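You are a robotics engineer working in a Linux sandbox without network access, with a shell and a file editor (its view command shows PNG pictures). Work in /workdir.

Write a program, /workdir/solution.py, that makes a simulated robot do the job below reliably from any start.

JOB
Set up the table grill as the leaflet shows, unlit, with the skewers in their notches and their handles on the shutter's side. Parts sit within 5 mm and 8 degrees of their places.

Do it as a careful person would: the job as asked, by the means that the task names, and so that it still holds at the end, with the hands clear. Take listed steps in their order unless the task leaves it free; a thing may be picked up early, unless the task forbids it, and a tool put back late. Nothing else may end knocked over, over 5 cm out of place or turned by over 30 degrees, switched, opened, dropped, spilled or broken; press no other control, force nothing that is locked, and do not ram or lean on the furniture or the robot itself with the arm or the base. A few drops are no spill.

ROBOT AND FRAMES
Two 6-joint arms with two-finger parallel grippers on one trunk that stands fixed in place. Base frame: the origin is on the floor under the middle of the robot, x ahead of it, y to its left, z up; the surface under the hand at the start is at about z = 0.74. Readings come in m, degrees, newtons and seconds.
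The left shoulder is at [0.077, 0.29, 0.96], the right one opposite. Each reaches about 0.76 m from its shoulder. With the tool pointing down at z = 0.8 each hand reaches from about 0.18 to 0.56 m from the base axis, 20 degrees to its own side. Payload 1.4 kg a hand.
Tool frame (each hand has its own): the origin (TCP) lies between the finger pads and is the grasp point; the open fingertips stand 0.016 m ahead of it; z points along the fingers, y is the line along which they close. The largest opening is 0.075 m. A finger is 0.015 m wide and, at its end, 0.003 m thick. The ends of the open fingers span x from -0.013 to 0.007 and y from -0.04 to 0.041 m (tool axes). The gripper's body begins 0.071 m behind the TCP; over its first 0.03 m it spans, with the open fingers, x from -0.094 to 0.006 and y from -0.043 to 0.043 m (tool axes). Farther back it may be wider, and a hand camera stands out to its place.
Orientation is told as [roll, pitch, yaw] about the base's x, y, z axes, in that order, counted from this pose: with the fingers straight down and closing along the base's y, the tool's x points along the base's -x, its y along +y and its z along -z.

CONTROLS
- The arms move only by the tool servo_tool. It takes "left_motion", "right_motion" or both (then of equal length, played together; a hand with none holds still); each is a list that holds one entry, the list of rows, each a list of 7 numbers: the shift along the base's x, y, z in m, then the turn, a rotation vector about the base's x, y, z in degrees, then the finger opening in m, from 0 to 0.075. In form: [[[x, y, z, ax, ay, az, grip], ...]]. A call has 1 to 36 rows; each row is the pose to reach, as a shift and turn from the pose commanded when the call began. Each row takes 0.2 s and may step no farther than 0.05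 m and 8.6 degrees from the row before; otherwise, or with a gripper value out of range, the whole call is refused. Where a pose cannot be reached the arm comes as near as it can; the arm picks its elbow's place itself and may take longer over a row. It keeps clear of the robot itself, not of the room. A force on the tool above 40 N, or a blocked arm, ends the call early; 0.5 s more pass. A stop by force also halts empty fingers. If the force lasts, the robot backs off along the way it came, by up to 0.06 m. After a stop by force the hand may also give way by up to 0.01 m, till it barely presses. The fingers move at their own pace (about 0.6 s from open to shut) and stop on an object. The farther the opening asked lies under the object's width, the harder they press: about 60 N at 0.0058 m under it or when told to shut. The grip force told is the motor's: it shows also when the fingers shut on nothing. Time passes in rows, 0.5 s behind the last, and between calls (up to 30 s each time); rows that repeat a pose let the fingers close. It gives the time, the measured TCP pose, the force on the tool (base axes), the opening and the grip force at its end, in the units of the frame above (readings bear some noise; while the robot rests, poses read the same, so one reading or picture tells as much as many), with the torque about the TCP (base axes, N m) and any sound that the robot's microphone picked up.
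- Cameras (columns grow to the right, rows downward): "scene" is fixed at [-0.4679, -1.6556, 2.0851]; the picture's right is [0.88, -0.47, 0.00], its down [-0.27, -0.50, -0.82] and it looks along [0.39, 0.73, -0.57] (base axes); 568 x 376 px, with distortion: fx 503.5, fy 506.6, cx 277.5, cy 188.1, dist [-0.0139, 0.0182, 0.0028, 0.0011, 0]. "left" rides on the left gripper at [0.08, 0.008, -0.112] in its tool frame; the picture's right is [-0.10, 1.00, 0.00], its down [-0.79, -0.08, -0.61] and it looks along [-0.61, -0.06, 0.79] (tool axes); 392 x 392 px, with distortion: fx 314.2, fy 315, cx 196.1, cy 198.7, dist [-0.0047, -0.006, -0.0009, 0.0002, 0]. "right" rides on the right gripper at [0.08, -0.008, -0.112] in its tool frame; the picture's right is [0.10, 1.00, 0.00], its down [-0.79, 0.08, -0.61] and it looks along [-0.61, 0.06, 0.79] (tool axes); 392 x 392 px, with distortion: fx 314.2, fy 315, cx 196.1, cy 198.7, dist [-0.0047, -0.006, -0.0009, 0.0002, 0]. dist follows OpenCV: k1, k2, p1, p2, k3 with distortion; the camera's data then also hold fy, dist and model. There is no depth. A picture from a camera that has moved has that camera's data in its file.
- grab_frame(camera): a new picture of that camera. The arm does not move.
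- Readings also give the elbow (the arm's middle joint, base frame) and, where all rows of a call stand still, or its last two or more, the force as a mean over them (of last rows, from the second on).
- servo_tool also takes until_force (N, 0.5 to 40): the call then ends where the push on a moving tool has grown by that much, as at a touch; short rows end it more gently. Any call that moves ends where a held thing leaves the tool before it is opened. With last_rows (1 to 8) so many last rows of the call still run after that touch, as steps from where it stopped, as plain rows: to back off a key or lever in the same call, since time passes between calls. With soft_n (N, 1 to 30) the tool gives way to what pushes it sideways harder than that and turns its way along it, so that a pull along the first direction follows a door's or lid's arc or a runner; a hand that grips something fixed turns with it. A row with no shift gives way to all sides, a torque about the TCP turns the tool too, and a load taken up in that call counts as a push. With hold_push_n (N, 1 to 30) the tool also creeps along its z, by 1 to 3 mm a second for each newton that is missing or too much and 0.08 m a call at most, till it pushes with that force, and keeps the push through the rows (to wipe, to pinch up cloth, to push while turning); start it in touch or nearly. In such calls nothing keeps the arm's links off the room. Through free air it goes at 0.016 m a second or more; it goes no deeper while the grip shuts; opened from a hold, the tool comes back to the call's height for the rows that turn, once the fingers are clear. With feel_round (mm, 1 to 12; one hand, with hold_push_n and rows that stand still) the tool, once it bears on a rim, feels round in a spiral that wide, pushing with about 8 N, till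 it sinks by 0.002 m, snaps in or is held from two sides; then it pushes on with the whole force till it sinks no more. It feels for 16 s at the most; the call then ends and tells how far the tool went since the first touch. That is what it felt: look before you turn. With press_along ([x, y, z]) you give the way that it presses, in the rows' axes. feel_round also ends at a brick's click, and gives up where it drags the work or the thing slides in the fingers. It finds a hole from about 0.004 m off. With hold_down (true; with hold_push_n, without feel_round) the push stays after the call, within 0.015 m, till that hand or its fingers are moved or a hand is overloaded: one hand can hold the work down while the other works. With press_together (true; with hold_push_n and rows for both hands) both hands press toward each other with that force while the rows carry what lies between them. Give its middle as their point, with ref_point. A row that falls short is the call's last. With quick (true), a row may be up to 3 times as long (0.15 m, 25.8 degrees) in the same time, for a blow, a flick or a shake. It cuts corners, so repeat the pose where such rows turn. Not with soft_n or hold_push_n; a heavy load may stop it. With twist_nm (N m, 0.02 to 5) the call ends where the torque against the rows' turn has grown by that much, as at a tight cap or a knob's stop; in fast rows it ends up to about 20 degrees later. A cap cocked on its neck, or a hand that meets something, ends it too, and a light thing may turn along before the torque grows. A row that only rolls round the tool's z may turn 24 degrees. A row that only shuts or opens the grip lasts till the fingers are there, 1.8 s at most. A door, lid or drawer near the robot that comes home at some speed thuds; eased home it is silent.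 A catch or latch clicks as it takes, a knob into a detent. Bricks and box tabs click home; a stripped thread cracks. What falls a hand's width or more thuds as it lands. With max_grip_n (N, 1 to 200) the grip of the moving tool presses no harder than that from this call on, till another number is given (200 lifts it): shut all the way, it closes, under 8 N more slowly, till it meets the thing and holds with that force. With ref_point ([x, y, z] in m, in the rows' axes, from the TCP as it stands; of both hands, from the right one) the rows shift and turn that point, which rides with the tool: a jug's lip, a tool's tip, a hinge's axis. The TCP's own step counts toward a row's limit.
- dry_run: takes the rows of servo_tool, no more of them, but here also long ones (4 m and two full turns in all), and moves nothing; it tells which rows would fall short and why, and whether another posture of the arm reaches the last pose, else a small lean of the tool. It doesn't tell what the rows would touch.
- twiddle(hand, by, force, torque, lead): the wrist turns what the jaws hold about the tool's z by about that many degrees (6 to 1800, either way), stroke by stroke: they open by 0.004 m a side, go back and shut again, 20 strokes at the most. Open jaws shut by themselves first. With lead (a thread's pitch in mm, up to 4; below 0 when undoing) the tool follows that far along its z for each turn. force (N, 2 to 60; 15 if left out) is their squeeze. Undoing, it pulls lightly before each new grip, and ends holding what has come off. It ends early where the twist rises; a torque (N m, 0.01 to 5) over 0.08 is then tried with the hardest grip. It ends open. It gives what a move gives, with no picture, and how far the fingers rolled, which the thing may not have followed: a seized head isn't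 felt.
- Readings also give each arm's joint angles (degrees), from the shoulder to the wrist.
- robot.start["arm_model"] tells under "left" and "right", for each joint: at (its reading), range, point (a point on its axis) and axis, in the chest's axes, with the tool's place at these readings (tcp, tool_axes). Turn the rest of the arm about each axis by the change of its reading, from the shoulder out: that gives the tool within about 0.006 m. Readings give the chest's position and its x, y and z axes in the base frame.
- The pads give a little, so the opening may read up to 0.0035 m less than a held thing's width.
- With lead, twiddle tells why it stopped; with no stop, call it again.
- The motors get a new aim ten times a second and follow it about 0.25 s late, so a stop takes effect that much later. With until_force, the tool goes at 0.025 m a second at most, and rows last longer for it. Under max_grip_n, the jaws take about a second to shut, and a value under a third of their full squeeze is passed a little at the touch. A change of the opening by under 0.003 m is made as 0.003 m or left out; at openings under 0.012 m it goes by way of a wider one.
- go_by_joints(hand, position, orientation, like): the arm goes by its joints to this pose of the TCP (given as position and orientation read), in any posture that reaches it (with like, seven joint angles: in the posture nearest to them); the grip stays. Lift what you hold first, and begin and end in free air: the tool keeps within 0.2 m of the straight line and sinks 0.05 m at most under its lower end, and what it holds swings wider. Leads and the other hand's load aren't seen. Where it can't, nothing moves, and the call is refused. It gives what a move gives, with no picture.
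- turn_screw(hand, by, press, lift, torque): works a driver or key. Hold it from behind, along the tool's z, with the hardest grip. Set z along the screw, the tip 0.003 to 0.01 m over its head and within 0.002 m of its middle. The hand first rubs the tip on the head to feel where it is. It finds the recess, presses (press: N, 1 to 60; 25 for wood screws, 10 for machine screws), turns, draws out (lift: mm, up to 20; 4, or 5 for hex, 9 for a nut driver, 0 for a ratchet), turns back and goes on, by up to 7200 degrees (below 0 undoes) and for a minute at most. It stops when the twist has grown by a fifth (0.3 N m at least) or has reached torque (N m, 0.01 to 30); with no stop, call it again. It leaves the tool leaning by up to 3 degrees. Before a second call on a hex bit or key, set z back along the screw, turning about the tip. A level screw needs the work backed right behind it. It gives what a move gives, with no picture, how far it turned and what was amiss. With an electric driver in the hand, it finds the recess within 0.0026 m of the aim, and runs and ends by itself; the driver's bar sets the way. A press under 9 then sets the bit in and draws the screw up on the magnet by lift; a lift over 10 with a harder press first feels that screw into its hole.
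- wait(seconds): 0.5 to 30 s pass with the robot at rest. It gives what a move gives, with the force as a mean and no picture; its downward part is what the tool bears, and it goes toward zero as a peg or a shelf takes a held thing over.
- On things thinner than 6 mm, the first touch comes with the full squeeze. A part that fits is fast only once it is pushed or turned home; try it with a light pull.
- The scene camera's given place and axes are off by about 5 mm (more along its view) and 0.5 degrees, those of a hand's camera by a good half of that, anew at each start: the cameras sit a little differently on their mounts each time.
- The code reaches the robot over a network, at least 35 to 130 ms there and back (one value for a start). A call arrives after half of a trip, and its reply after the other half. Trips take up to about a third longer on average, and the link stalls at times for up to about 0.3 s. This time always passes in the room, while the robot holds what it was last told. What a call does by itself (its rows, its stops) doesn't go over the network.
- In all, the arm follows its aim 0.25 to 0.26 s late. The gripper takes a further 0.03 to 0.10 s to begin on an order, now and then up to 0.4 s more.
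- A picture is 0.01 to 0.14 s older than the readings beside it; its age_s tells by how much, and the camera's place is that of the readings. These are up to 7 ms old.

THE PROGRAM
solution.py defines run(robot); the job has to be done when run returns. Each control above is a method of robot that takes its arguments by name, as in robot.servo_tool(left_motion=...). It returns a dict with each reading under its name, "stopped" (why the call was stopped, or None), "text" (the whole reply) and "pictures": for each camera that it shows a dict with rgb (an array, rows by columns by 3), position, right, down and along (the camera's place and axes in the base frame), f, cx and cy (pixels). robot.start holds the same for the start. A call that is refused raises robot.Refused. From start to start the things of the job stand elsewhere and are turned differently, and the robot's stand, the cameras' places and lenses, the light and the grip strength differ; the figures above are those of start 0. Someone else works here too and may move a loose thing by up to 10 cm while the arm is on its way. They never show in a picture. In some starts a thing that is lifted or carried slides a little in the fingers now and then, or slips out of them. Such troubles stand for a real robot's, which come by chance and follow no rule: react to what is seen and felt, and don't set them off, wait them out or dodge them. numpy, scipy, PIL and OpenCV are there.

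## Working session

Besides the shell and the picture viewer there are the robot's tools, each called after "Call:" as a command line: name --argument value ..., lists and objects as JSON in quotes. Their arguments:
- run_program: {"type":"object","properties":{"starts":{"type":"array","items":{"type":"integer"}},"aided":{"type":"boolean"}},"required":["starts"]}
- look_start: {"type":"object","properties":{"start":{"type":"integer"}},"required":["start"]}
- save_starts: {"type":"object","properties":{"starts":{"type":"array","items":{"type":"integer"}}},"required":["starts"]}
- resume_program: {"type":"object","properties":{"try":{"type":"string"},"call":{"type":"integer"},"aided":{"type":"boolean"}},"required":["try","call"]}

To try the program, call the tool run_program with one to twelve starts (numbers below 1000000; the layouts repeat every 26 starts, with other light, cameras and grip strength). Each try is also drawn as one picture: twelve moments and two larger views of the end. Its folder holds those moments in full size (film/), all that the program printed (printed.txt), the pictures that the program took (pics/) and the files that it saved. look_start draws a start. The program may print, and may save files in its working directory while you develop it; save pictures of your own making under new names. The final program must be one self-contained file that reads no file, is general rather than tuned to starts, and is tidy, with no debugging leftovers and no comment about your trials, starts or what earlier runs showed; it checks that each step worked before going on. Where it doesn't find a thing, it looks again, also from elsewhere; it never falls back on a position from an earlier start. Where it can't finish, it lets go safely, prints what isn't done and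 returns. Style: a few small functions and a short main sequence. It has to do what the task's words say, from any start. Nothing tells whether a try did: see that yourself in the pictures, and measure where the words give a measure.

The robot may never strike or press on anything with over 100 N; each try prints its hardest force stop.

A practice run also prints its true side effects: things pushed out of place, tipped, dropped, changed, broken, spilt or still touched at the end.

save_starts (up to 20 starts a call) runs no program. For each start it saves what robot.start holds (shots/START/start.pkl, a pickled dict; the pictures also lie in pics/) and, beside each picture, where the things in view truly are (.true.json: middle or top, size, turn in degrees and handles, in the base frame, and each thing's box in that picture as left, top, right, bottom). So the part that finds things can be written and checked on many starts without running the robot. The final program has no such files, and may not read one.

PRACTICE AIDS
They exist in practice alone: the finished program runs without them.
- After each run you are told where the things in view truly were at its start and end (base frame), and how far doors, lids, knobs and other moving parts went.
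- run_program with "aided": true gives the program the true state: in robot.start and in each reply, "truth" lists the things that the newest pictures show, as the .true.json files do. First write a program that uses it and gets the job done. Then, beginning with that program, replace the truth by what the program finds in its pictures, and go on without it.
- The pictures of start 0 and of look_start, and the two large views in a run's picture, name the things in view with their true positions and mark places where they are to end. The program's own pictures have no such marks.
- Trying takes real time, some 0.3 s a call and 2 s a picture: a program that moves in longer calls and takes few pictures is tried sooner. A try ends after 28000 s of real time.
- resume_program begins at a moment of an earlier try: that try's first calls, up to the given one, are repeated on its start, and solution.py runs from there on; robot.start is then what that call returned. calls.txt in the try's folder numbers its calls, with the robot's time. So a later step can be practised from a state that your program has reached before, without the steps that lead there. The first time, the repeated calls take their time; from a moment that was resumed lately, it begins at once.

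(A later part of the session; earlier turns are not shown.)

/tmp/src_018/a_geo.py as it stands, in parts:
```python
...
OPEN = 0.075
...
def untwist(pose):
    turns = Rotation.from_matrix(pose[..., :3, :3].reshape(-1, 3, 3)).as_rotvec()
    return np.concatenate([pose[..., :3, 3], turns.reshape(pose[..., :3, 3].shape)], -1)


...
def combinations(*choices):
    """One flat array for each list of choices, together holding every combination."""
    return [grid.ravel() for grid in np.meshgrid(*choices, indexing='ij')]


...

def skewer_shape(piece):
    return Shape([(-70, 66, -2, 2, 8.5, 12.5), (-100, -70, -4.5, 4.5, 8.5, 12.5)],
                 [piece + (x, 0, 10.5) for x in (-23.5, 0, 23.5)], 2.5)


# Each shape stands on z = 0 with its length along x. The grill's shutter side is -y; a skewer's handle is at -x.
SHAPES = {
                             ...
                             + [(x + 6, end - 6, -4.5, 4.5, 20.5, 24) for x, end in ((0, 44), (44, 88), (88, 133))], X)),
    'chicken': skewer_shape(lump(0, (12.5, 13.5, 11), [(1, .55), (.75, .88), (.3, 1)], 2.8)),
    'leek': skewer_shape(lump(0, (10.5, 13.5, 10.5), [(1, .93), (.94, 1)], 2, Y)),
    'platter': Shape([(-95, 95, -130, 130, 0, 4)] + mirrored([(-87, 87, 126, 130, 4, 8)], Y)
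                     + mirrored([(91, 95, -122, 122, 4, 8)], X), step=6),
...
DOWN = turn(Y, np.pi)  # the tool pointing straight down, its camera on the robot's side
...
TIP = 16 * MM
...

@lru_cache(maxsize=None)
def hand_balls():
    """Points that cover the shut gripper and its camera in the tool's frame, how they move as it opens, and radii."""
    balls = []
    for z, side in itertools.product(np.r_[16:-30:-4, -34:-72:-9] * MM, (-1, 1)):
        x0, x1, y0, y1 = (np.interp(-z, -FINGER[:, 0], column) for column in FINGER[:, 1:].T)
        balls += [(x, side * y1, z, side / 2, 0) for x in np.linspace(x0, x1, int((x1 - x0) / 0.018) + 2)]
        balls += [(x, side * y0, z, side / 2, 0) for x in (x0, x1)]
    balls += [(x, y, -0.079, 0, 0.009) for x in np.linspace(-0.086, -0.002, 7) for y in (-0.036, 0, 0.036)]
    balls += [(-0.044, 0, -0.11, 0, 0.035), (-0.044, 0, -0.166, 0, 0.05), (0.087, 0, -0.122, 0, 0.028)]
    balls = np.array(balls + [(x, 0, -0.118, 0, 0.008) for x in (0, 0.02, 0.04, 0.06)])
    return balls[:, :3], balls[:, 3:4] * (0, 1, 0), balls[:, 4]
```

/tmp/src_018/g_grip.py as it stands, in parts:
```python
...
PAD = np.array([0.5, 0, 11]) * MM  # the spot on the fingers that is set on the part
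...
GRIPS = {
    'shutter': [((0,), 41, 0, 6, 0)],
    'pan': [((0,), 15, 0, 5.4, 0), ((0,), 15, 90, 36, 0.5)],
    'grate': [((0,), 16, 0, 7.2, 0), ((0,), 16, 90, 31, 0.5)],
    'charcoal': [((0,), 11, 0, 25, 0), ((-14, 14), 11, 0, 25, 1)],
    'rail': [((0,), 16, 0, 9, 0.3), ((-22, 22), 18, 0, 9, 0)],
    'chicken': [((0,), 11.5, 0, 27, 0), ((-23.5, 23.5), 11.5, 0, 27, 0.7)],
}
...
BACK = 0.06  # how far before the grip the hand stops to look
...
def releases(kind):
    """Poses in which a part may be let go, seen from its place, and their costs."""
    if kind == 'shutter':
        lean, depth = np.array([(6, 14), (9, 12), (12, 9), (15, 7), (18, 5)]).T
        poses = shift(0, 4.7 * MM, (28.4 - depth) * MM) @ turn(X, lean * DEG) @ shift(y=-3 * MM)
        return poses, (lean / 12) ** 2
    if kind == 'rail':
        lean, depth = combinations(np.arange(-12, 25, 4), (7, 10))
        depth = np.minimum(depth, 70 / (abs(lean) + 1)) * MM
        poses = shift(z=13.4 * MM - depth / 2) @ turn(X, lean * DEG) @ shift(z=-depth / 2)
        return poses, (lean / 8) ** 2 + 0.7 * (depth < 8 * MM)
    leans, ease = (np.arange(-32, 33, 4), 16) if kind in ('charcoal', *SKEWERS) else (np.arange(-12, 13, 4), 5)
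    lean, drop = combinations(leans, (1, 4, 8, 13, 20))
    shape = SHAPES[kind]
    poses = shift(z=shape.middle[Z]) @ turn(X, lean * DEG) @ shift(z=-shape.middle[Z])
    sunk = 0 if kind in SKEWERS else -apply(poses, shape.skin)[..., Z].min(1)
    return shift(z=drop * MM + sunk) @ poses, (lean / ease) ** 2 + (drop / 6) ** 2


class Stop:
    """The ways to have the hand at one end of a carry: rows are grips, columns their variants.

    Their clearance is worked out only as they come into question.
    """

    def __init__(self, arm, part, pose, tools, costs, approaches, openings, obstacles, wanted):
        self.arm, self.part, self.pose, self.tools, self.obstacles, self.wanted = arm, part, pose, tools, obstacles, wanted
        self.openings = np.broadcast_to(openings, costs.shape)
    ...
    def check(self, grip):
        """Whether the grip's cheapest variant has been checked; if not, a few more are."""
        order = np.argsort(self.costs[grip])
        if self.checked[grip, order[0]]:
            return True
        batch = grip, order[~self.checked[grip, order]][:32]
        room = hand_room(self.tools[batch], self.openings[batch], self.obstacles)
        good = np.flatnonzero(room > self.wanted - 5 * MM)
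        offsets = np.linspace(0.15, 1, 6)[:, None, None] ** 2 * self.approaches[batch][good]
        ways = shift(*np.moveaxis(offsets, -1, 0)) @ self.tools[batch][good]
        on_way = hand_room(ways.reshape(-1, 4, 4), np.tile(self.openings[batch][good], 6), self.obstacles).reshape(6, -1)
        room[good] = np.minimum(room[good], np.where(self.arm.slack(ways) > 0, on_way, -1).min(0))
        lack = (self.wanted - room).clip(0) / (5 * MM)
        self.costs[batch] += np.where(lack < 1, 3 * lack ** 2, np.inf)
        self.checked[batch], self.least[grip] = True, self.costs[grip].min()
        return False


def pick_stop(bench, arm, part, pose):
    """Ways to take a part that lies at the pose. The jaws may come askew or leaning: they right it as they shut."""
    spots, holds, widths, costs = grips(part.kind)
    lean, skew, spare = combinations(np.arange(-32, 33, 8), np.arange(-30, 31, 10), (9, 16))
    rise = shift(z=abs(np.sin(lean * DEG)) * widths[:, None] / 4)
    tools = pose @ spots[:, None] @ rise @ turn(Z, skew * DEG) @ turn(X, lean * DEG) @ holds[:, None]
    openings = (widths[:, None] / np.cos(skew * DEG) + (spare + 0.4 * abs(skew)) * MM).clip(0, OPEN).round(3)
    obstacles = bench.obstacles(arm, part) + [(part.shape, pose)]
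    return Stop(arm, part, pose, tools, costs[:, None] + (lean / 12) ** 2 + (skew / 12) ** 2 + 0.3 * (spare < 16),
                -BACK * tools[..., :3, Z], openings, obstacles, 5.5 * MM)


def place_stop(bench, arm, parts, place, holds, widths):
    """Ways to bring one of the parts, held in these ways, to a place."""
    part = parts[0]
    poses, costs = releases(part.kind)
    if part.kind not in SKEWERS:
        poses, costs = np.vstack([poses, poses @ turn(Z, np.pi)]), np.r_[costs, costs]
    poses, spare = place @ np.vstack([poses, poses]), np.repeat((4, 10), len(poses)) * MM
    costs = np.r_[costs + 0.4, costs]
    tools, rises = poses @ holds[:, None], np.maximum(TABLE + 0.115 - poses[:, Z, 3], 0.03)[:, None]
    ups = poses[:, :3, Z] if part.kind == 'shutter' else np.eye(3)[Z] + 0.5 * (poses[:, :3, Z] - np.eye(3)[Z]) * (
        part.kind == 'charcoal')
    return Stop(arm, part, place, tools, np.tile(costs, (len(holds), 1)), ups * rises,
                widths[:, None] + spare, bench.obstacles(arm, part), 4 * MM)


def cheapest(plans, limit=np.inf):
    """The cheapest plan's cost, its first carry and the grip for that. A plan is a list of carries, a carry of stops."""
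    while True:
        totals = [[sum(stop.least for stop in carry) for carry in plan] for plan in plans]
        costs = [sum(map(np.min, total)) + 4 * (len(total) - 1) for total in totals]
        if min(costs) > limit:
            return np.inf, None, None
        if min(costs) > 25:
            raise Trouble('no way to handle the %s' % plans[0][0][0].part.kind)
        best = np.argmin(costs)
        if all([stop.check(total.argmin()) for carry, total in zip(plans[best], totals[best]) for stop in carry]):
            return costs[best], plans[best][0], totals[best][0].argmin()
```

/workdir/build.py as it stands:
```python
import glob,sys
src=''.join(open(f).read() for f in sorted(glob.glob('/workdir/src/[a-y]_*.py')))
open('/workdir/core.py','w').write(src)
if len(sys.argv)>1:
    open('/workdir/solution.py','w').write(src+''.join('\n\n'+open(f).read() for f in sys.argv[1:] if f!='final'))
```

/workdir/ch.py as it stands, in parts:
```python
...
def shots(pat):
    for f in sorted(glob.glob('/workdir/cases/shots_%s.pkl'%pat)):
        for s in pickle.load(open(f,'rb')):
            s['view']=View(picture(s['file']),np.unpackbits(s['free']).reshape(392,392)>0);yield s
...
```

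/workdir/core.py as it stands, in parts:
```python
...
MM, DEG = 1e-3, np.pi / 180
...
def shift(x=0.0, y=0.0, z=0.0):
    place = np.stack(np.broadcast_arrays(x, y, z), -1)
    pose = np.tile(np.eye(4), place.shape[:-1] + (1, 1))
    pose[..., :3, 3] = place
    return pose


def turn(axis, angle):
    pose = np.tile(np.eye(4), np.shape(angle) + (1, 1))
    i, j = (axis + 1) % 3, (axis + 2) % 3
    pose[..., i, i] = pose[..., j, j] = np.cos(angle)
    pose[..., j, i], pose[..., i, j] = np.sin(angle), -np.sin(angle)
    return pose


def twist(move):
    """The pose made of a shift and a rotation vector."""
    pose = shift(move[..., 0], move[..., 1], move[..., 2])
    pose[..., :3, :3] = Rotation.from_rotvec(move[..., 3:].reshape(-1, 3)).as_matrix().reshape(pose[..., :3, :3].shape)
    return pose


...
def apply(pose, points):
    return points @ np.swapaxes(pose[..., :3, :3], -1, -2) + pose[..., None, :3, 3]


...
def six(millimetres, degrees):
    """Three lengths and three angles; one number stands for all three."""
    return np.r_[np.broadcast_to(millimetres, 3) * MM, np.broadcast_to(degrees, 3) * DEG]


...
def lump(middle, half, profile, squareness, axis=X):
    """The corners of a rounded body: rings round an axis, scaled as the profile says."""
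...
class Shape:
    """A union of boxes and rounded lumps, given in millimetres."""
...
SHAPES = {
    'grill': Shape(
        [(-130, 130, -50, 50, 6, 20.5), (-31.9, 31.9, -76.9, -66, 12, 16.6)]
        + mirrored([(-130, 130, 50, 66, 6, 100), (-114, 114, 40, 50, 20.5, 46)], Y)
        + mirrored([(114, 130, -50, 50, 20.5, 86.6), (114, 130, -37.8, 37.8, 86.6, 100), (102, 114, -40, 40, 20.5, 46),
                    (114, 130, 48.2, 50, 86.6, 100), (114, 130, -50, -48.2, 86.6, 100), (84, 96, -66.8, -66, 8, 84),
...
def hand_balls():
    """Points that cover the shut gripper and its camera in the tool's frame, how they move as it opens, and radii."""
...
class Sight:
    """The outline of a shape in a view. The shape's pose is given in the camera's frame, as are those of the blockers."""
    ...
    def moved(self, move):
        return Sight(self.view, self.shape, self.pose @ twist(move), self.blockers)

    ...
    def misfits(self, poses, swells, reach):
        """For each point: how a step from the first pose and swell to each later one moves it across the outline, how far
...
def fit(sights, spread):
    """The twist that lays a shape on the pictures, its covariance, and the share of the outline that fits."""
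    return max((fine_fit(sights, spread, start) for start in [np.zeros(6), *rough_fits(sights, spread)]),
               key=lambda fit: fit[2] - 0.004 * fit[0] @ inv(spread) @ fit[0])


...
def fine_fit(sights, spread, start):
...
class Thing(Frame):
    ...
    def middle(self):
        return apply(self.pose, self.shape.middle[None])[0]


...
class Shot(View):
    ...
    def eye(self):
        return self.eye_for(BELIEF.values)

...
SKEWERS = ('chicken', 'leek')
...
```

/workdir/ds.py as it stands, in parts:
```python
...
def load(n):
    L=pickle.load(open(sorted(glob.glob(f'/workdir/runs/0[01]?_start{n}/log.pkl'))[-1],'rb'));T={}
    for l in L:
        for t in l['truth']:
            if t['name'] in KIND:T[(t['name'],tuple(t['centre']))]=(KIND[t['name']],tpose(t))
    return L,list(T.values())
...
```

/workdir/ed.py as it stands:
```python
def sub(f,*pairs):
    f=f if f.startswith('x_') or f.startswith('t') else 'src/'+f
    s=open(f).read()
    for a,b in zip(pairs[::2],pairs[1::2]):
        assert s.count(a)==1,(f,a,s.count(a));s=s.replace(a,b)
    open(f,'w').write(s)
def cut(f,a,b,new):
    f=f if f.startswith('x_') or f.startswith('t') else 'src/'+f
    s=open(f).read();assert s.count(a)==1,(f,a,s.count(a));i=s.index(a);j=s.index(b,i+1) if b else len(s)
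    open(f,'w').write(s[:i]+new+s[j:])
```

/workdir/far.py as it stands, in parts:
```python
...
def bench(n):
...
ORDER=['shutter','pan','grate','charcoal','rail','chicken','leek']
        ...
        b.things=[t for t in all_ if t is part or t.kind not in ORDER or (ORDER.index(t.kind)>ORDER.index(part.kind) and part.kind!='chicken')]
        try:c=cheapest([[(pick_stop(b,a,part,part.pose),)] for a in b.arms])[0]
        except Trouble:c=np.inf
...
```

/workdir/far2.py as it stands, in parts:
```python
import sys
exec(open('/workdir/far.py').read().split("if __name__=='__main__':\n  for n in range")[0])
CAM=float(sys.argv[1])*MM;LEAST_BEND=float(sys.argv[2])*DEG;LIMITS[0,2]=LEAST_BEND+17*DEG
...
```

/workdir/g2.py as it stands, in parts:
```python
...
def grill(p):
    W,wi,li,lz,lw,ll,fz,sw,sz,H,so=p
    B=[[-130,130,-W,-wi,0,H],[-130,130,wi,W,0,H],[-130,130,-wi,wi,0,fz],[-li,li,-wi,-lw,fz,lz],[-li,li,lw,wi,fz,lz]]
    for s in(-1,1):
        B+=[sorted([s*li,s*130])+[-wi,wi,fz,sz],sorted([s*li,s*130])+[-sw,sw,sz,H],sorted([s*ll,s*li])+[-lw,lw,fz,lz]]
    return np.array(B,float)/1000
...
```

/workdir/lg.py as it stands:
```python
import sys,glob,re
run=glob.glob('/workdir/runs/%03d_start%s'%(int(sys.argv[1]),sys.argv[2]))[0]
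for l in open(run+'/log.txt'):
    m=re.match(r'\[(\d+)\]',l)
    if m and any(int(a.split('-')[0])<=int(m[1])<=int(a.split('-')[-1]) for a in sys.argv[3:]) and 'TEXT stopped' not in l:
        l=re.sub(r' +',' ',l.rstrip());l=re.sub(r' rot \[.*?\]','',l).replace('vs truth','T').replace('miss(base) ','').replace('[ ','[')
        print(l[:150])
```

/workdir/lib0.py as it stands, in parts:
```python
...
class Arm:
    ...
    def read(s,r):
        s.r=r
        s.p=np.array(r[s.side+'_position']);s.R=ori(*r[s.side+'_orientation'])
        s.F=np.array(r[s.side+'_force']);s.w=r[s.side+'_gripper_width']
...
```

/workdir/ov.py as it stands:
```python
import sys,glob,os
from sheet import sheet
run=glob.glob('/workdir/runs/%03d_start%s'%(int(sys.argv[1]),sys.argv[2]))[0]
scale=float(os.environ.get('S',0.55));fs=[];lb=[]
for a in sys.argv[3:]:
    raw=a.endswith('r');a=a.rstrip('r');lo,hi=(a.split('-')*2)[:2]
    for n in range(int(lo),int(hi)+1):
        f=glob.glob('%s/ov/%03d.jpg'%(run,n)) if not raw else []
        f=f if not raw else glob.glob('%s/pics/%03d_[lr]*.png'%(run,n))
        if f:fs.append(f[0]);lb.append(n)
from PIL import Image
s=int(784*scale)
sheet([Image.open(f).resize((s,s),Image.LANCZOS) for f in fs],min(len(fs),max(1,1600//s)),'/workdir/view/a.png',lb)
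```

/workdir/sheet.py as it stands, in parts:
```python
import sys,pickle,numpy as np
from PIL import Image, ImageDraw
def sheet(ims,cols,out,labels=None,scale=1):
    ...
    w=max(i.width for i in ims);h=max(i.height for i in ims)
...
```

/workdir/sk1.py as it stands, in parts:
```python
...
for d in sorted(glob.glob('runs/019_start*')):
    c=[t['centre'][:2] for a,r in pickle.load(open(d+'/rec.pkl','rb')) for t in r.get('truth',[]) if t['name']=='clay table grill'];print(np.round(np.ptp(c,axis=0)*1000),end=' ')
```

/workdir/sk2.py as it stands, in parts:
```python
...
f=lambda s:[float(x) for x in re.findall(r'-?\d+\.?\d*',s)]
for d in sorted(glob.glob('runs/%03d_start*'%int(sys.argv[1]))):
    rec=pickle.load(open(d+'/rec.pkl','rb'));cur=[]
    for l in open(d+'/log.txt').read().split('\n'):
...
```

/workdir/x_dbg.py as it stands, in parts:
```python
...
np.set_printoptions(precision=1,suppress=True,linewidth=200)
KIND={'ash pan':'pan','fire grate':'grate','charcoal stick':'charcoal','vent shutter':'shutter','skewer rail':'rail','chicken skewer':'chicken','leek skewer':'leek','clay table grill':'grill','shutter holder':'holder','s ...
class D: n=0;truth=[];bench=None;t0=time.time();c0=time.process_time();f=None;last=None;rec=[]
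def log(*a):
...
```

View /workdir/view/a.png

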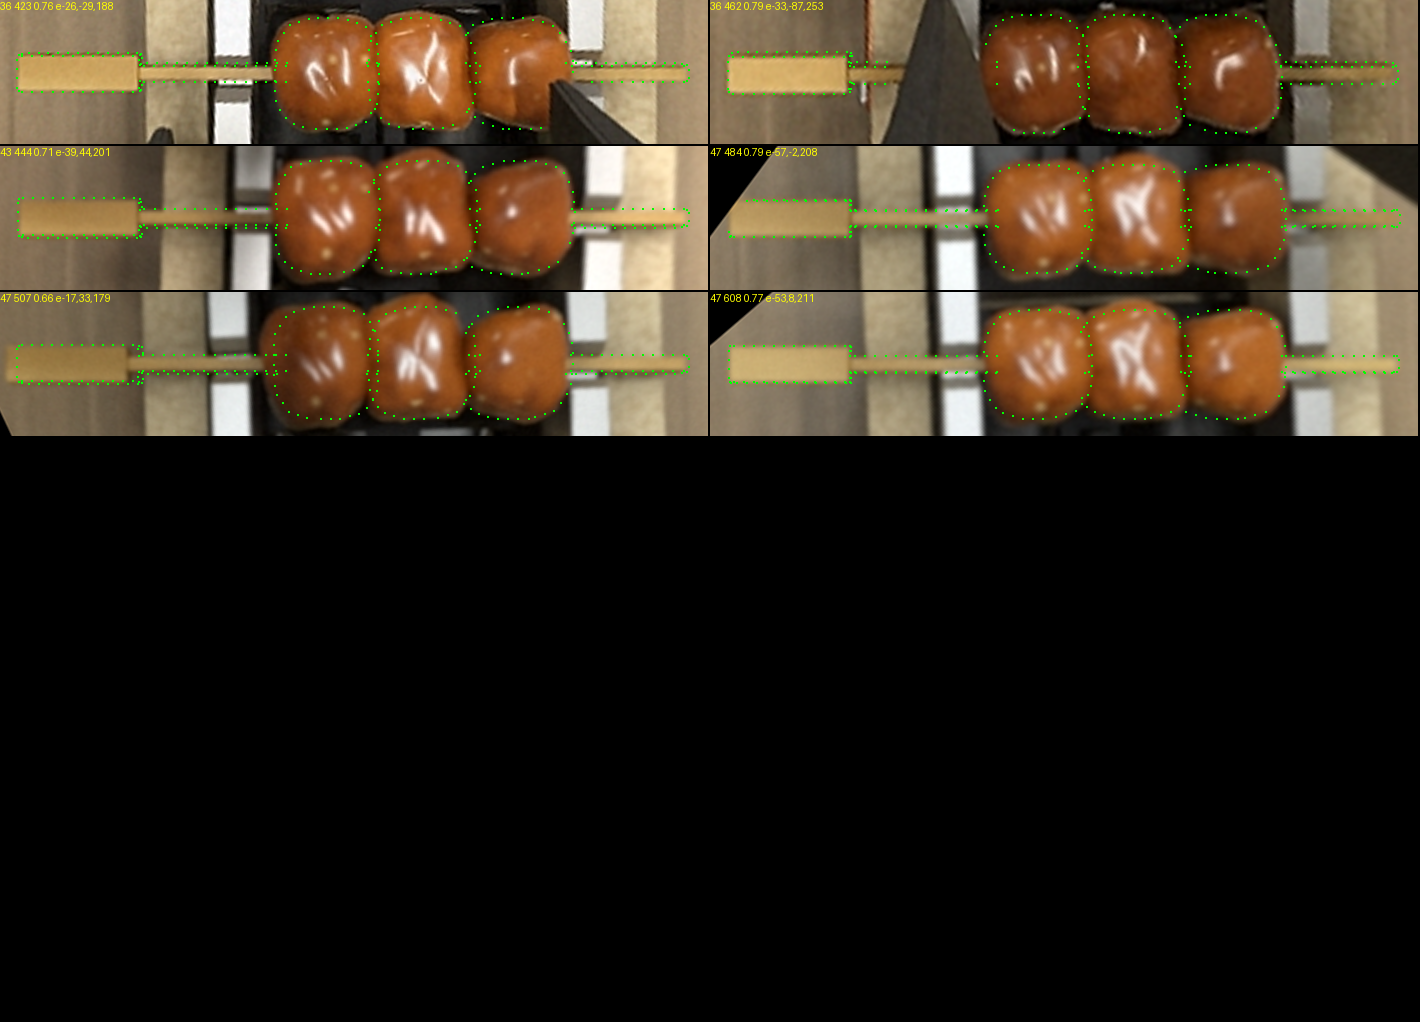

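```bash
cd /workdir && export OMP_NUM_THREADS=1 && cat > sk4.py <<'E'
from sk3 import *
def data(kind):
    D=[]
    for s in shots('chicken_19_*'):
        held=s['held'] and s['things'][s['held']][0]==kind and s['things'][s['held']][1]
        for t in s['truth']:
            if KIND.get(t['name'])==kind and t['tilt']<=3:
                c=apply(inv(s['G']),np.array([t['centre']]))[0];yaw=t['yaw']*DEG-np.arctan2(s['G'][1,0],s['G'][0,0])
                p=shift(*c)@turn(Z,yaw+90*DEG)@shift(17*MM,0,-10.5*MM);h=held is not False and held is not None and not np.isscalar(held) and norm((held-p)[:3,3])<.015
                if t['tilt']>1 and not h:continue
                if norm((inv(p)@s['eye'])[:3,3])>.24 or norm(c[:2])>.13 and h:continue
                bl=[(SHAPES[k],inv(s['eye'])@q) for k,q in s['things']+[('grill',np.eye(4))] if k!='leaflet' and norm((q-p)[:3,3])>.02]
                far=norm(c[:2])>.13
                D.append((s,inv(s['eye'])@p,bl,six((3,3,1.2) if far else (1,1,1),(3,2,1) if h else (2,.4,1)),h,far))
    return D
def make(kind,P,r=1.75):
    if kind=='chicken':L=[lump(p[:3],p[3:6],[(1,.55),(.75,.88),(.3,1)],2.8) for p in P]
    else:L=[lump(p[:3],p[3:6],[(1,.93),(.94,1)],2,Y) for p in P]
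    return Shape([(-70,66,-r,r,10.5-r,10.5+r),(-100,-70,-4.5,4.5,8.5,12.5)],L,2.5)
if __name__=='__main__':
  D=data(kind);print(len(D),sum(d[4] for d in D),sum(d[5] for d in D))
  P=np.array([(x,0,10.5)+((12.5,13.5,11) if kind=='chicken' else (10.5,13.5,10.5)) for x in(-23.5,0,23.5)]);r=float(sys.argv[2])
  for it in range(6):
    sh=make(kind,P,r);H=np.eye(18)/1.5**2;g=np.zeros(18);shares=[];E=[]
    for s,pose,bl,sd,h,far in D:
        S=Sight(s['view'],sh,pose,bl)
        if len(S.points)<90:continue
        m,left,share=fit([S],np.diag(sd**2)) if it%2==0 else fine_fit([S],np.diag(sd**2),s.get(str(pose),np.zeros(6)))
        s[str(pose)]=m
        if share<.6:continue
        shares.append(share)
        if h:E.append(m/six(1,1))
        S=S.moved(m);n=1e-5*np.eye(8,7,-1);rows=S.misfits(S.pose@twist(n[:,:6]),n[:,6],2.5);J,off,w=rows[:,:7]/1e-5,rows[:,7],rows[:,8]
        q=S.points/MM;islump=np.hypot(q[:,1],q[:,2]-10.5)>3.2;islump&=q[:,0]>-45
        j=np.abs(q[:,:1]-P[:,0]).argmin(1);Js=np.zeros((len(q),3,6))
        Js[np.arange(len(q)),j]=np.c_[J[:,:3]*MM,J[:,:3]*MM*(q-P[j,:3])/P[j,3:]]*islump[:,None];Js=Js.reshape(-1,18)
        w=w/(1+(off/1.2)**2);Jp=J[:,:6];F=np.diag(sd**-2.);A=inv(Jp.T*w@Jp+F);B=Js.T*w@Jp
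        H+=Js.T*w@Js-B@A@B.T;g+=Js.T@(w*off)-B@A@(Jp.T@(w*off)-F@m)
    print(len(shares),'%.3f'%np.mean(shares),'held',np.mean(E,0),np.std(E,0))
    P=P+1.3*np.linalg.solve(H,g).reshape(3,6)
  print(P)
E
(python sk4.py leek 1.6 > /tmp/a.txt 2>&1 &); python sk4.py chicken 1.6; sleep 10; cat /tmp/a.txt
```

```text
bash:  7230 Killed                     python sk4.py chicken 1.6
```

```bash
cd /workdir && export OMP_NUM_THREADS=1 && pkill -f sk4.py; sed -i "s/        s\[str(pose)\]=m/        s[str(pose)]=m;s['view'].__dict__.pop('edge_maps',0)/; s/if it%2==0 else/if it in(0,3) else/" sk4.py; (python sk4.py leek 1.6 > /tmp/a.txt 2>&1 &); python sk4.py chicken 1.6; sleep 10; cat /tmp/a.txt
```

```text
323 42 65
185 0.850 held [-0.1 -0.2  0.4 -1.7  0.4  0. ] [0.5 0.6 0.5 1.  1.5 0.2]
187 0.856 held [-0.1 -0.2  0.1 -1.5 -0.1  0. ] [0.5 0.6 0.4 1.  1.4 0.2]
186 0.865 held [-0.1 -0.1 -0.1 -1.3 -0.4  0. ] [0.5 0.6 0.5 1.1 1.3 0.2]
188 0.883 held [-0.2 -0.1 -0.1 -1.4 -0.5  0. ] [0.5 0.6 0.5 1.2 1.2 0.2]
188 0.868 held [-0.2 -0.1 -0.1 -1.1 -0.4  0. ] [0.5 0.6 0.5 1.1 1.1 0.2]
189 0.868 held [-0.2 -0.1 -0.2 -1.1 -0.4  0. ] [0.5 0.6 0.5 1.2 1.2 0.2]
[[-22.5   0.1   9.7  13.3  14.4  12. ]
 [  0.3  -0.7  10.8  12.5  14.5  11.9]
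 [ 25.8  -0.2   9.5  11.2  13.3  11.5]]
214 18 37
139 0.887 held [-0.3 -0.1  0.8 -1.1  0.6 -0. ] [0.4 0.7 0.6 1.  1.5 0.2]
139 0.898 held [ 0.1 -0.  -0.  -0.5 -0.   0. ] [0.4 0.7 0.6 0.8 1.3 0.2]
139 0.898 held [ 0.   0.  -0.  -0.3  0.1  0. ] [0.4 0.7 0.6 0.8 1.4 0.2]
139 0.910 held [-0.  -0.1 -0.1 -0.6 -0.   0. ] [0.3 0.8 0.6 1.3 1.4 0.2]
139 0.899 held [-0.1  0.  -0.  -0.2  0.   0. ] [0.3 0.8 0.6 0.9 1.5 0.2]
139 0.899 held [-0.   0.  -0.  -0.1  0.1  0. ] [0.3 0.8 0.6 0.9 1.5 0.2]
[[-23.    0.1  10.1  11.   14.4  11.2]
 [  0.8   0.1  10.7  10.7  14.5  10.5]
 [ 24.4   0.   10.6  10.6  14.4  10.5]]
```

```bash
cd /workdir && export OMP_NUM_THREADS=1 && cp -r src /tmp/src_019 && PYTHONPATH=. python - <<'E'
from ed import *
cut('a_geo.py','def skewer_shape','# Each shape','''def skewer_shape(pieces):
    return Shape([(-70, 66, -1.6, 1.6, 8.9, 12.1), (-100, -70, -4.5, 4.5, 8.5, 12.5)], pieces, 2.5)


''')
cut('a_geo.py',"    'chicken': skewer","    'platter'","""    'chicken': skewer_shape([lump((x, 0, z), half, [(1, .55), (.75, .88), (.3, 1)], 2.8) for x, z, *half in (
        (-22.5, 9.8, 13.3, 14.4, 11.9), (0.3, 10.8, 12.5, 14.5, 11.9), (25.8, 9.6, 11.2, 13.3, 11.4))]),
    'leek': skewer_shape([lump((x, 0, 10.5), (10.7, 14.4, 10.7), [(1, .93), (.94, 1)], 2, Y) for x in (-23, 0.7, 24.4)]),
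""")
cut('g_grip.py',"    'charcoal': [((0,)","    'rail'","""    'charcoal': [((0,), 11, 0, 25, 0), ((-15, 15), 11, 0, 25, 1), ((-30, 30), 11, 0, 23, 2.5)],
""")
sub('g_grip.py',"[((0,), 11.5, 0, 27, 0), ((-23.5, 23.5), 11.5, 0, 27, 0.7)],","""[((0,), 11.5, 0, 28, 0), ((-23, 25), 11.5, 0, 28, 0.7), ((-92, -78), 10.5, 0, 9, 6),
                ((-60, -48, 48, 59), 10.5, 0, 3.5, 9)],""")
cut('g_grip.py','@lru_cache(maxsize=None)\ndef grips','@lru_cache(maxsize=None)\ndef releases','''@lru_cache(maxsize=None)
def grips(kind):
    """Each grip's spot on the part, the tool's pose at that spot, the part's width there and the grip's cost.

    Jaws that come leaning right a part as they shut; only charcoal, being round, stays as it lies.
    """
    leans = range(-30, 31, 10) if kind == 'charcoal' else [0]
    rows = [(x, z, yaw + flip, lean, tilt, width, cost + (tilt / 40) ** 2 * (1 + (tilt < 0)) + (lean / 20) ** 2)
            for xs, z, yaw, width, cost in GRIPS[kind] for x in xs for flip in (0, 180) for lean in leans
            for tilt in range(-40, 56, 5)]
    x, z, yaw, lean, tilt, widths, costs = (np.array(rows) * (MM, MM, DEG, DEG, DEG, MM, 1)).T
    return shift(x, 0, z) @ turn(Z, yaw), turn(X, lean) @ turn(Y, -tilt) @ DOWN @ shift(*-PAD), widths, costs


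''')
cut('g_grip.py',"    leans, ease = (np.arange(-32","class Stop",'''    most, ease = (32, 16) if kind in SKEWERS else (12, 9 if kind == 'charcoal' else 5)
    lean, drop = combinations(np.arange(-most, most + 1, 4), np.array((1, 4, 8, 13, 20)) - 2 * (kind == 'charcoal'))
    shape = SHAPES[kind]
    rolled = shift(y=-shape.middle[Z] * lean * DEG * (kind == 'charcoal'))  # it rolls back as it settles
    poses = rolled @ shift(z=shape.middle[Z]) @ turn(X, lean * DEG) @ shift(z=-shape.middle[Z])
    sunk = 0 if kind in SKEWERS else -apply(poses, shape.skin)[..., Z].min(1)
    return shift(z=drop * MM + sunk) @ poses, (lean / ease) ** 2 + (drop / 6) ** 2


''')
cut('g_grip.py',"def pick_stop","def place_stop",'''def pick_stop(bench, arm, part, pose, daring=False):
    """Ways to take a part that lies at the pose, with jaws that may come askew or leaning; far more so if daring."""
    spots, holds, widths, costs = grips(part.kind)
    leans = np.arange(-24 - 16 * daring, 25 + 16 * daring, 8) if part.kind != 'charcoal' else [0]
    lean, skew, spare = combinations(leans, np.arange(-20 - 30 * daring, 21 + 30 * daring, 10), (8, 16))
    tools = pose @ spots[:, None] @ turn(Z, skew * DEG) @ turn(X, lean * DEG) @ holds[:, None]
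    openings = (widths[:, None] / np.cos(skew * DEG) + (spare + 0.4 * abs(skew)) * MM).clip(0, OPEN).round(3)
    downward = np.stack(np.broadcast_arrays(5.5 * MM, openings / 2 + 2.5 * MM, TIP), -1) * abs(tools[..., Z, :3])
    rise = (pose[Z, 3] + 4 * MM - tools[..., Z, 3] + downward.sum(-1)).clip(0, 5 * MM)  # keeps the tips off the table
    tools = shift(z=rise) @ tools
    costs = costs[:, None] + (lean / 12) ** 2 + (skew / 12) ** 2 + (rise / (4 * MM)) ** 2 + 0.3 * (spare < 16)
    for failed in bench.failed_grips:
        costs = costs + 2 * np.exp(-norm(untwist(inv(failed) @ tools) / six(25, 20), axis=-1) ** 2)
    obstacles = bench.obstacles(arm, part) + [(Shape(part.shape.cores / MM), pose)]
    return Stop(arm, part, pose, tools, costs, -BACK * tools[..., :3, Z], openings, obstacles, 5.5 * MM)


''')
sub('g_grip.py',"min(costs) > 25","min(costs) > 50")
sub('far.py',"pick_stop(b,a,part,part.pose),","pick_stop(b,a,part,part.pose,True),")
E
python build.py; time python far.py
```

```text
0 0.47 
1 0.52 chicken inf r0.617 a122
2 0.47 
3 0.52 leek 8.7 r0.644 a104
4 0.47 
5 0.52 charcoal 6.5 r0.601 a169
6 0.47 
7 0.52 
8 0.62 leek 6.5 r0.627 a96 | chicken 17.5 r0.704 a110
9 0.52 chicken 6.4 r0.627 a80 | leek 11.1 r0.629 a82
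10 0.47 
11 0.52 charcoal inf r0.662 a133 | leek 7.0 r0.603 a116
12 0.42 
13 0.57 chicken 17.0 r0.656 a78
14 0.39 
15 0.52 charcoal inf r0.632 a62
16 0.62 charcoal inf r0.728 a160 | leek inf r0.731 a110
17 0.47 leek 9.7 r0.646 a82
18 0.57 
19 0.47 
20 0.47 
21 0.47 
22 0.43 
23 0.62 charcoal inf r0.749 a93 | leek inf r0.716 a111
24 0.52 charcoal inf r0.621 a120 | chicken 6.5 r0.629 a100
25 0.47 Traceback (most recent call last):
  File "<stdin>", line 59, in <module>
  File "/workdir/ed.py", line 3, in sub
    s=open(f).read()
      ~~~~^^^
FileNotFoundError: [Errno 2] No such file or directory: 'src/far.py'

real	0m48.948s
user	0m45.948s
sys	0m2.785s
```

```bash
cd /workdir && for s in 33 36 47; do grep -h "inspected\|END" runs/019_start$s/log.txt | grep "charcoal\|rail" | sed 's/.*inspected \([a-z]*\).*TRUE/I \1/; s/.*END/E/; s/  */ /g; s/yaw.*//' | tr '\n' ' '; echo; done
```

```text
I charcoal [ 1. -0.9 0.2]  I charcoal [1. 1.1 0.2]  I charcoal [ 0. -0.9 0.2]  I charcoal [-4. 0.1 0.2]  I rail [-1. 0.6 0.4]  I rail [-0. 0.6 0.4]  E charcoal [-4. 0.1 0.2]  E charcoal [-0. 3.1 0.2]  E rail [-0. 0.6 0.4]  E rail [-1. 0.6 0.4]  E charcoal [0. 1.1 0.2]  
I charcoal [-1. 1. 0.2]  I charcoal [ 2. -2. 0.2]  I charcoal [-2. 2. 0.2]  I charcoal [ 3. -3. 0.2]  I rail [1. 0.5 0.4]  I rail [-1. 1.5 0.4]  E charcoal [-1. 2. 0.2]  E charcoal [ 3. -3. 0.2]  E charcoal [-0. 4. 0.2]  E charcoal [ 2. -2. 0.2]  E rail [0. 1.5 0.4]  E rail [1. 0.5 0.4]  
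I charcoal [ 1. -2. 0.2]  I charcoal [2. 0. 0.2]  I charcoal [ 0. -2. 0.2]  I charcoal [1. 0. 1.2]  I rail [ 0. -0.5 0.4]  I rail [3. 0.5 0.4]  E charcoal [1. 0. 1.2]  E charcoal [2. 4. 0.2]  E charcoal [ 0. -2. 0.2]  E charcoal [1. 1. 0.2]  E rail [3. 0.5 0.4]  E rail [ 0. -0.5 0.4]  
```

```bash
cd /workdir && export OMP_NUM_THREADS=1 && sed -i 's/pick_stop(b,a,part,part.pose),/pick_stop(b,a,part,part.pose,True),/' far.py && (python far.py | grep '[a-z]' > /tmp/a.txt &) ; cat > mv.py <<'E'
# when did parts that were in the grill move again?
import sys,glob,re,pickle
from core import *
for d in sorted(glob.glob('runs/%03d_start*'%int(sys.argv[1]))):
    rec=pickle.load(open(d+'/rec.pkl','rb'));L=open(d+'/log.txt').read().split('\n');G=None;P=[];out=[]
    placed=[int(l[1:l.index(']')]) for l in L if 'PLACED' in l and 'True' in l]
    for n,(a,r) in enumerate(rec,1):
        T=r.get('truth',[]) if 'camera' in a else []
        for t in T:
            if t['name']=='clay table grill':G=shift(*t['centre'])@turn(Z,t['yaw']*DEG)@shift(0,5.45*MM,-.05)
        for t in T:
            if G is None or t['name'] not in('charcoal stick','skewer rail','chicken skewer','leek skewer'):continue
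            c=apply(inv(G),np.array([t['centre']]))[0]*1000
            if abs(c[0])>120 or abs(c[1])>60 or c[2]<55 or c[2]>115:continue
            p=[p for p in P if p[0]==t['name'] and norm(p[1]-c)<12]
            if p and norm(p[0][1]-c)>2.1:out.append('%s %d>%d %s>%s t%d'%(t['name'][:5],p[0][2],n,p[0][1].round().astype(int),c.round().astype(int),t['tilt']))
            if p:p[0][1:]=c,n
            elif n in placed:P.append([t['name'],c,n])
    print(d[-2:],' | '.join(out).replace('  ',' '))
E
python mv.py 19; sleep 100; cat /tmp/a.txt
```

```text
33 charc 260>262 [57 25 63]>[56 27 63] t0
35 
36 charc 221>223 [-57 25 63]>[-57 28 64] t0
41 
42 
43 charc 294>296 [-56 23 63]>[-58 25 63] t0
44 
45 charc 247>249 [53 23 63]>[53 28 63] t0
46 charc 249>251 [-56 23 63]>[-56 26 63] t0
47 charc 258>260 [-55 22 63]>[-55 25 63] t0 | charc 353>355 [58 24 63]>[58 28 63] t0
50 charc 219>221 [-56 26 63]>[-56 28 64] t0
51 
1 0.52 chicken inf r0.617 a122
3 0.52 leek 8.7 r0.644 a104
5 0.52 charcoal 6.5 r0.601 a169
8 0.62 leek 6.5 r0.627 a96 | chicken 17.5 r0.704 a110
9 0.52 chicken 6.4 r0.627 a80 | leek 11.0 r0.629 a82
11 0.52 charcoal inf r0.662 a133 | leek 7.0 r0.603 a116
13 0.57 chicken 11.0 r0.656 a78
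15 0.52 charcoal inf r0.632 a62
16 0.62 charcoal inf r0.728 a160 | leek 26.8 r0.731 a110
17 0.47 leek 9.7 r0.646 a82
23 0.62 charcoal inf r0.749 a93 | leek 21.5 r0.716 a111
24 0.52 charcoal inf r0.621 a120 | chicken 6.5 r0.629 a100
```

```bash
cd /workdir && python lg.py 19 47 250-262 | grep -v "cheapest"; python lg.py 19 45 240-251 | grep -v cheapest;  S=0.5 python ov.py 19 47 255-262
```

```text
[250] go l [-30.5 43.5 67.2 69.8 2.8 62.1] miss [0.1 0.1 -0.9 0.6 0.2 -0.2] 1.2s
[251] loc l charcoal 0.97 39 moved (0.0 0.7 0.0|-1.5 -0.8 -0.8) T [-1.3 1.2 -0.6] tilt 13
[251] loc l grill 0.97 248 moved (-0.9 0.5 0.1|0.4 0.1 0.0) T [-6.5 3.6 -0. ]
[251] release (0.0 -1.6 1.0|-8.0 0.0 -0.0) opening 29
[252] go l [-30.2 46.3 62.9 73.7 2.8 61.7] miss [0.1 -0.7 1.2 -0.8 0.2 0.3] 0.2s
[253] move [-0.1 0.7 1.1] F [-2.4 1.6 0.3]
[254] loc l charcoal 0.95 39 moved (-0.1 0.1 0.0|0.1 0.5 -0.1) T [1. 0.4 0.4] tilt 15
[254] loc l grill 0.86 151 moved (0.6 -0.6 -0.0|0.1 0.1 -0.0) T [-6.6 3.6 -0. ]
[255] move [1.8 0.8 0.3] F [-0.4 0.5 0.3]
[256] move [-0.2 0.7 -0.5] F [1.4 0.6 -0.2]
[257] move [-0.6 0.1 1.2] F [-2.2 1.7 2.8]
[258] loc l charcoal 0.90*/0.85 39 moved (-0.1 -0.1 0.0|-0.3 0.1 -0.2) T [1.6 0.6 -0.5] tilt 15
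[258] loc l grill 0.84 99 moved (0.8 -0.4 -0.4|-0.1 0.0 -0.1) T [-6.6 3.5 -0. ]
[258] bottom charcoal [-0.5 -1.1 1.2] top 1.3
[258] before release TRUE [-1. -2. 2.2] yaw -1 tilt 15
[259] grip 28.8 -> 28.4
[260] opened TRUE [0. -2. 0.2] yaw -1 tilt 0
[261] grip 28.8 -> 28.4
[262] move [-1. 0. -3.2] F [-0.3 -0.6 -0.9]
[240] loc r charcoal 0.97 33 moved (-0.0 0.0 0.1|0.0 0.1 -0.1) T [-3.4 -1.5 -0.8] tilt 4
[240] loc r grill 0.97 264 moved (-1.5 -2.9 -0.4|-0.2 0.2 0.2) T [-1.2 0.4 -0. ]
[240] release (0.0 -0.8 4.0|0.0 6.3 179.9) opening 29
[241] go r [40. 56.4 44.1 64.8 -20.1 -43.8] miss [0.1 0.5 0.1 0.3 0.3 -0.2] 0.2s
[242] move [-0.7 0.3 0.7] F [5. 3.6 0.1]
[243] loc r charcoal 0.94 33 moved (-0.3 0.1 -0.0|-0.2 0.4 0.1) T [-1.9 -0.4 0.8] tilt 4
[243] loc r grill 0.85*/0.86 255 moved (-0.9 -0.1 0.9|0.0 0.0 -0.0) T [-1.2 0.5 -0. ]
[244] move [1.1 -0.4 3.5] F [-0.4 0.4 0.4]
[245] move [0.5 0.2 0.3] F [0.9 -0.6 0.6]
[246] move [0.7 0.3 0.3] F [0.3 0.1 0. ]
[247] loc r charcoal 0.00*/0.00*/0.00* 9 moved (0.0 0.0 0.0|-0.0 -0.0 0.0) T [0.1 0.2 -0.6] tilt 4
[247] loc r grill 0.87 156 moved (0.1 -0.6 -0.6|-0.1 -0.0 -0.0) T [-1.3 0.4 -0. ]
[247] bottom charcoal [-0.9 0.7 1.1] top 1.3
[247] before release TRUE [-1. 0. 5.2] yaw 0 tilt 4
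[248] grip 28.9 -> 28.7
[249] opened TRUE [-1. 1. 0.2] yaw 1 tilt 0
[250] grip 28.9 -> 28.7
[251] move [-0.1 0.1 -2.8] F [-1.5 -1.2 -1.3]
```

View /workdir/view/a.png

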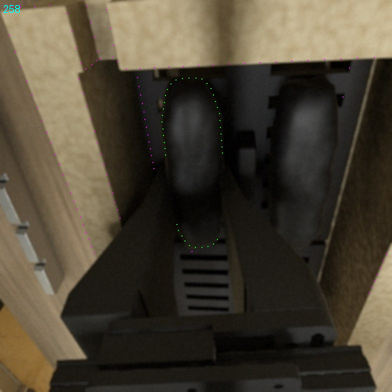

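```bash
cd /workdir && python - <<'E'
import pickle,glob
for s,a,b in((47,258,260),(45,247,249),(36,221,223),(46,249,251),(47,353,355)):
    rec=pickle.load(open(glob.glob('runs/019_start%d'%s)[0]+'/rec.pkl','rb'))
    for n in(a,b):print(s,n,[(t['centre'],t['yaw'],t['tilt']) for t in rec[n-1][1]['truth'] if t['name']=='fire grate'])
E
```

```text
47 258 [([0.465, 0.12, 0.798], 90.0, 0), ([0.465, 0.007, 0.798], -90.0, 0)]
47 260 [([0.467, 0.12, 0.798], 90.0, 0), ([0.465, 0.007, 0.798], -90.0, 0)]
45 247 [([0.468, 0.169, 0.798], 90.0, 0), ([0.465, 0.056, 0.798], -90.0, 0)]
45 249 [([0.468, 0.169, 0.798], 90.0, 0), ([0.468, 0.056, 0.798], -90.0, 0)]
36 221 [([0.464, 0.169, 0.798], -90.0, 0), ([0.467, 0.057, 0.798], -90.0, 0)]
36 223 [([0.467, 0.169, 0.798], -90.0, 0), ([0.467, 0.057, 0.798], -90.0, 0)]
46 249 [([0.467, -0.094, 0.798], 90.0, 0), ([0.464, 0.018, 0.798], 90.0, 0)]
46 251 [([0.467, -0.094, 0.798], 90.0, 0), ([0.467, 0.018, 0.798], 90.0, 0)]
47 353 [([0.467, 0.12, 0.798], 90.0, 0), ([0.465, 0.007, 0.798], -90.0, 0)]
47 355 [([0.467, 0.12, 0.798], 90.0, 0), ([0.467, 0.007, 0.798], -90.0, 0)]
```

```bash
cd /workdir && export OMP_NUM_THREADS=1 && PYTHONPATH=. python - <<'E'
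from ed import *
sub('g_grip.py',"[((0,), 11, 0, 25, 0), ((-15, 15), 11, 0, 25, 1), ((-30, 30), 11, 0, 23, 2.5)]","[((0,), 11, 0, 25, 0), ((-24, 24), 11, 0, 24, 0.6), ((-34, 34), 11, 0, 22, 4)]","3 * lack ** 2","4 * lack ** 2")
E
python build.py; cat > far3.py <<'E'
import sys
exec(open('/workdir/far.py').read().split("if __name__=='__main__':\n  for n in range")[0])
CAM=float(sys.argv[1])*MM
pts,spr,rad=hand_balls();rad[rad==0.028]=CAM
HARD=[(1,'chicken'),(11,'charcoal'),(15,'charcoal'),(16,'charcoal'),(24,'charcoal')]
for n,kind in HARD:
    b=bench(n);all_=b.things
    def farness(p):return min(norm((p.middle-a.foot.base[:3,3])[:2]) for a in b.arms)+.2*(abs(apply(inv(b.grill.pose),p.middle[None])[0,0])<.2)*(p.middle[0]>b.grill.pose[0,3])
    part=max((t for t in all_ if t.kind==kind),key=farness)
    b.things=[t for t in all_ if t is part or t.kind not in ORDER or (ORDER.index(t.kind)>ORDER.index(part.kind) and part.kind!='chicken')]
    G=b.grill.base;q=inv(G)@part.pose;out=['at %d,%d yaw %d:'%(*q[:2,3]*1000,np.arctan2(q[1,0],q[0,0])/DEG)];s=-np.sign(q[0,3])
    for dx,dy,a in((0,0,0),(45,0,0),(-45,0,0),(0,-45,0),(32,-32,0),(0,0,20),(40,0,20),(90,0,0),(150,0,0)):
        b.grill.base=G@shift(s*dx*MM,dy*MM)@turn(Z,s*a*DEG)
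        try:c=cheapest([[(pick_stop(b,a_,part,part.pose,True),)] for a_ in b.arms])[0]
        except Trouble:c=np.inf
        out.append('%d,%d,%d=%.0f'%(dx,dy,a,c))
    print(n,kind,' '.join(out),flush=True)
E
(python far3.py 28 > /tmp/a.txt &) ; python far3.py 20; sleep 5; cat /tmp/a.txt
```

```text
1 chicken at -26,115 yaw -169: 0,0,0=inf 45,0,0=10 -45,0,0=17 0,-45,0=2 32,-32,0=2 0,0,20=3 40,0,20=2 90,0,0=2 150,0,0=2
11 charcoal at 79,142 yaw -111: 0,0,0=inf 45,0,0=16 -45,0,0=inf 0,-45,0=13 32,-32,0=9 0,0,20=9 40,0,20=11 90,0,0=6 150,0,0=2
15 charcoal at -12,112 yaw -2: 0,0,0=inf 45,0,0=inf -45,0,0=inf 0,-45,0=4 32,-32,0=4 0,0,20=6 40,0,20=5 90,0,0=6 150,0,0=5
16 charcoal at -108,134 yaw -128: 0,0,0=inf 45,0,0=14 -45,0,0=inf 0,-45,0=inf 32,-32,0=18 0,0,20=inf 40,0,20=18 90,0,0=11 150,0,0=11
24 charcoal at 78,136 yaw 48: 0,0,0=inf 45,0,0=5 -45,0,0=23 0,-45,0=7 32,-32,0=6 0,0,20=5 40,0,20=4 90,0,0=4 150,0,0=4
1 chicken at -26,115 yaw -169: 0,0,0=inf 45,0,0=10 -45,0,0=17 0,-45,0=2 32,-32,0=2 0,0,20=3 40,0,20=2 90,0,0=2 150,0,0=2
11 charcoal at 79,142 yaw -111: 0,0,0=inf 45,0,0=16 -45,0,0=inf 0,-45,0=23 32,-32,0=9 0,0,20=9 40,0,20=15 90,0,0=6 150,0,0=3
15 charcoal at -12,112 yaw -2: 0,0,0=inf 45,0,0=inf -45,0,0=inf 0,-45,0=4 32,-32,0=4 0,0,20=6 40,0,20=6 90,0,0=6 150,0,0=6
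16 charcoal at -108,134 yaw -128: 0,0,0=inf 45,0,0=inf -45,0,0=inf 0,-45,0=inf 32,-32,0=inf 0,0,20=inf 40,0,20=inf 90,0,0=inf 150,0,0=inf
24 charcoal at 78,136 yaw 48: 0,0,0=inf 45,0,0=6 -45,0,0=inf 0,-45,0=8 32,-32,0=8 0,0,20=5 40,0,20=4 90,0,0=5 150,0,0=4
```

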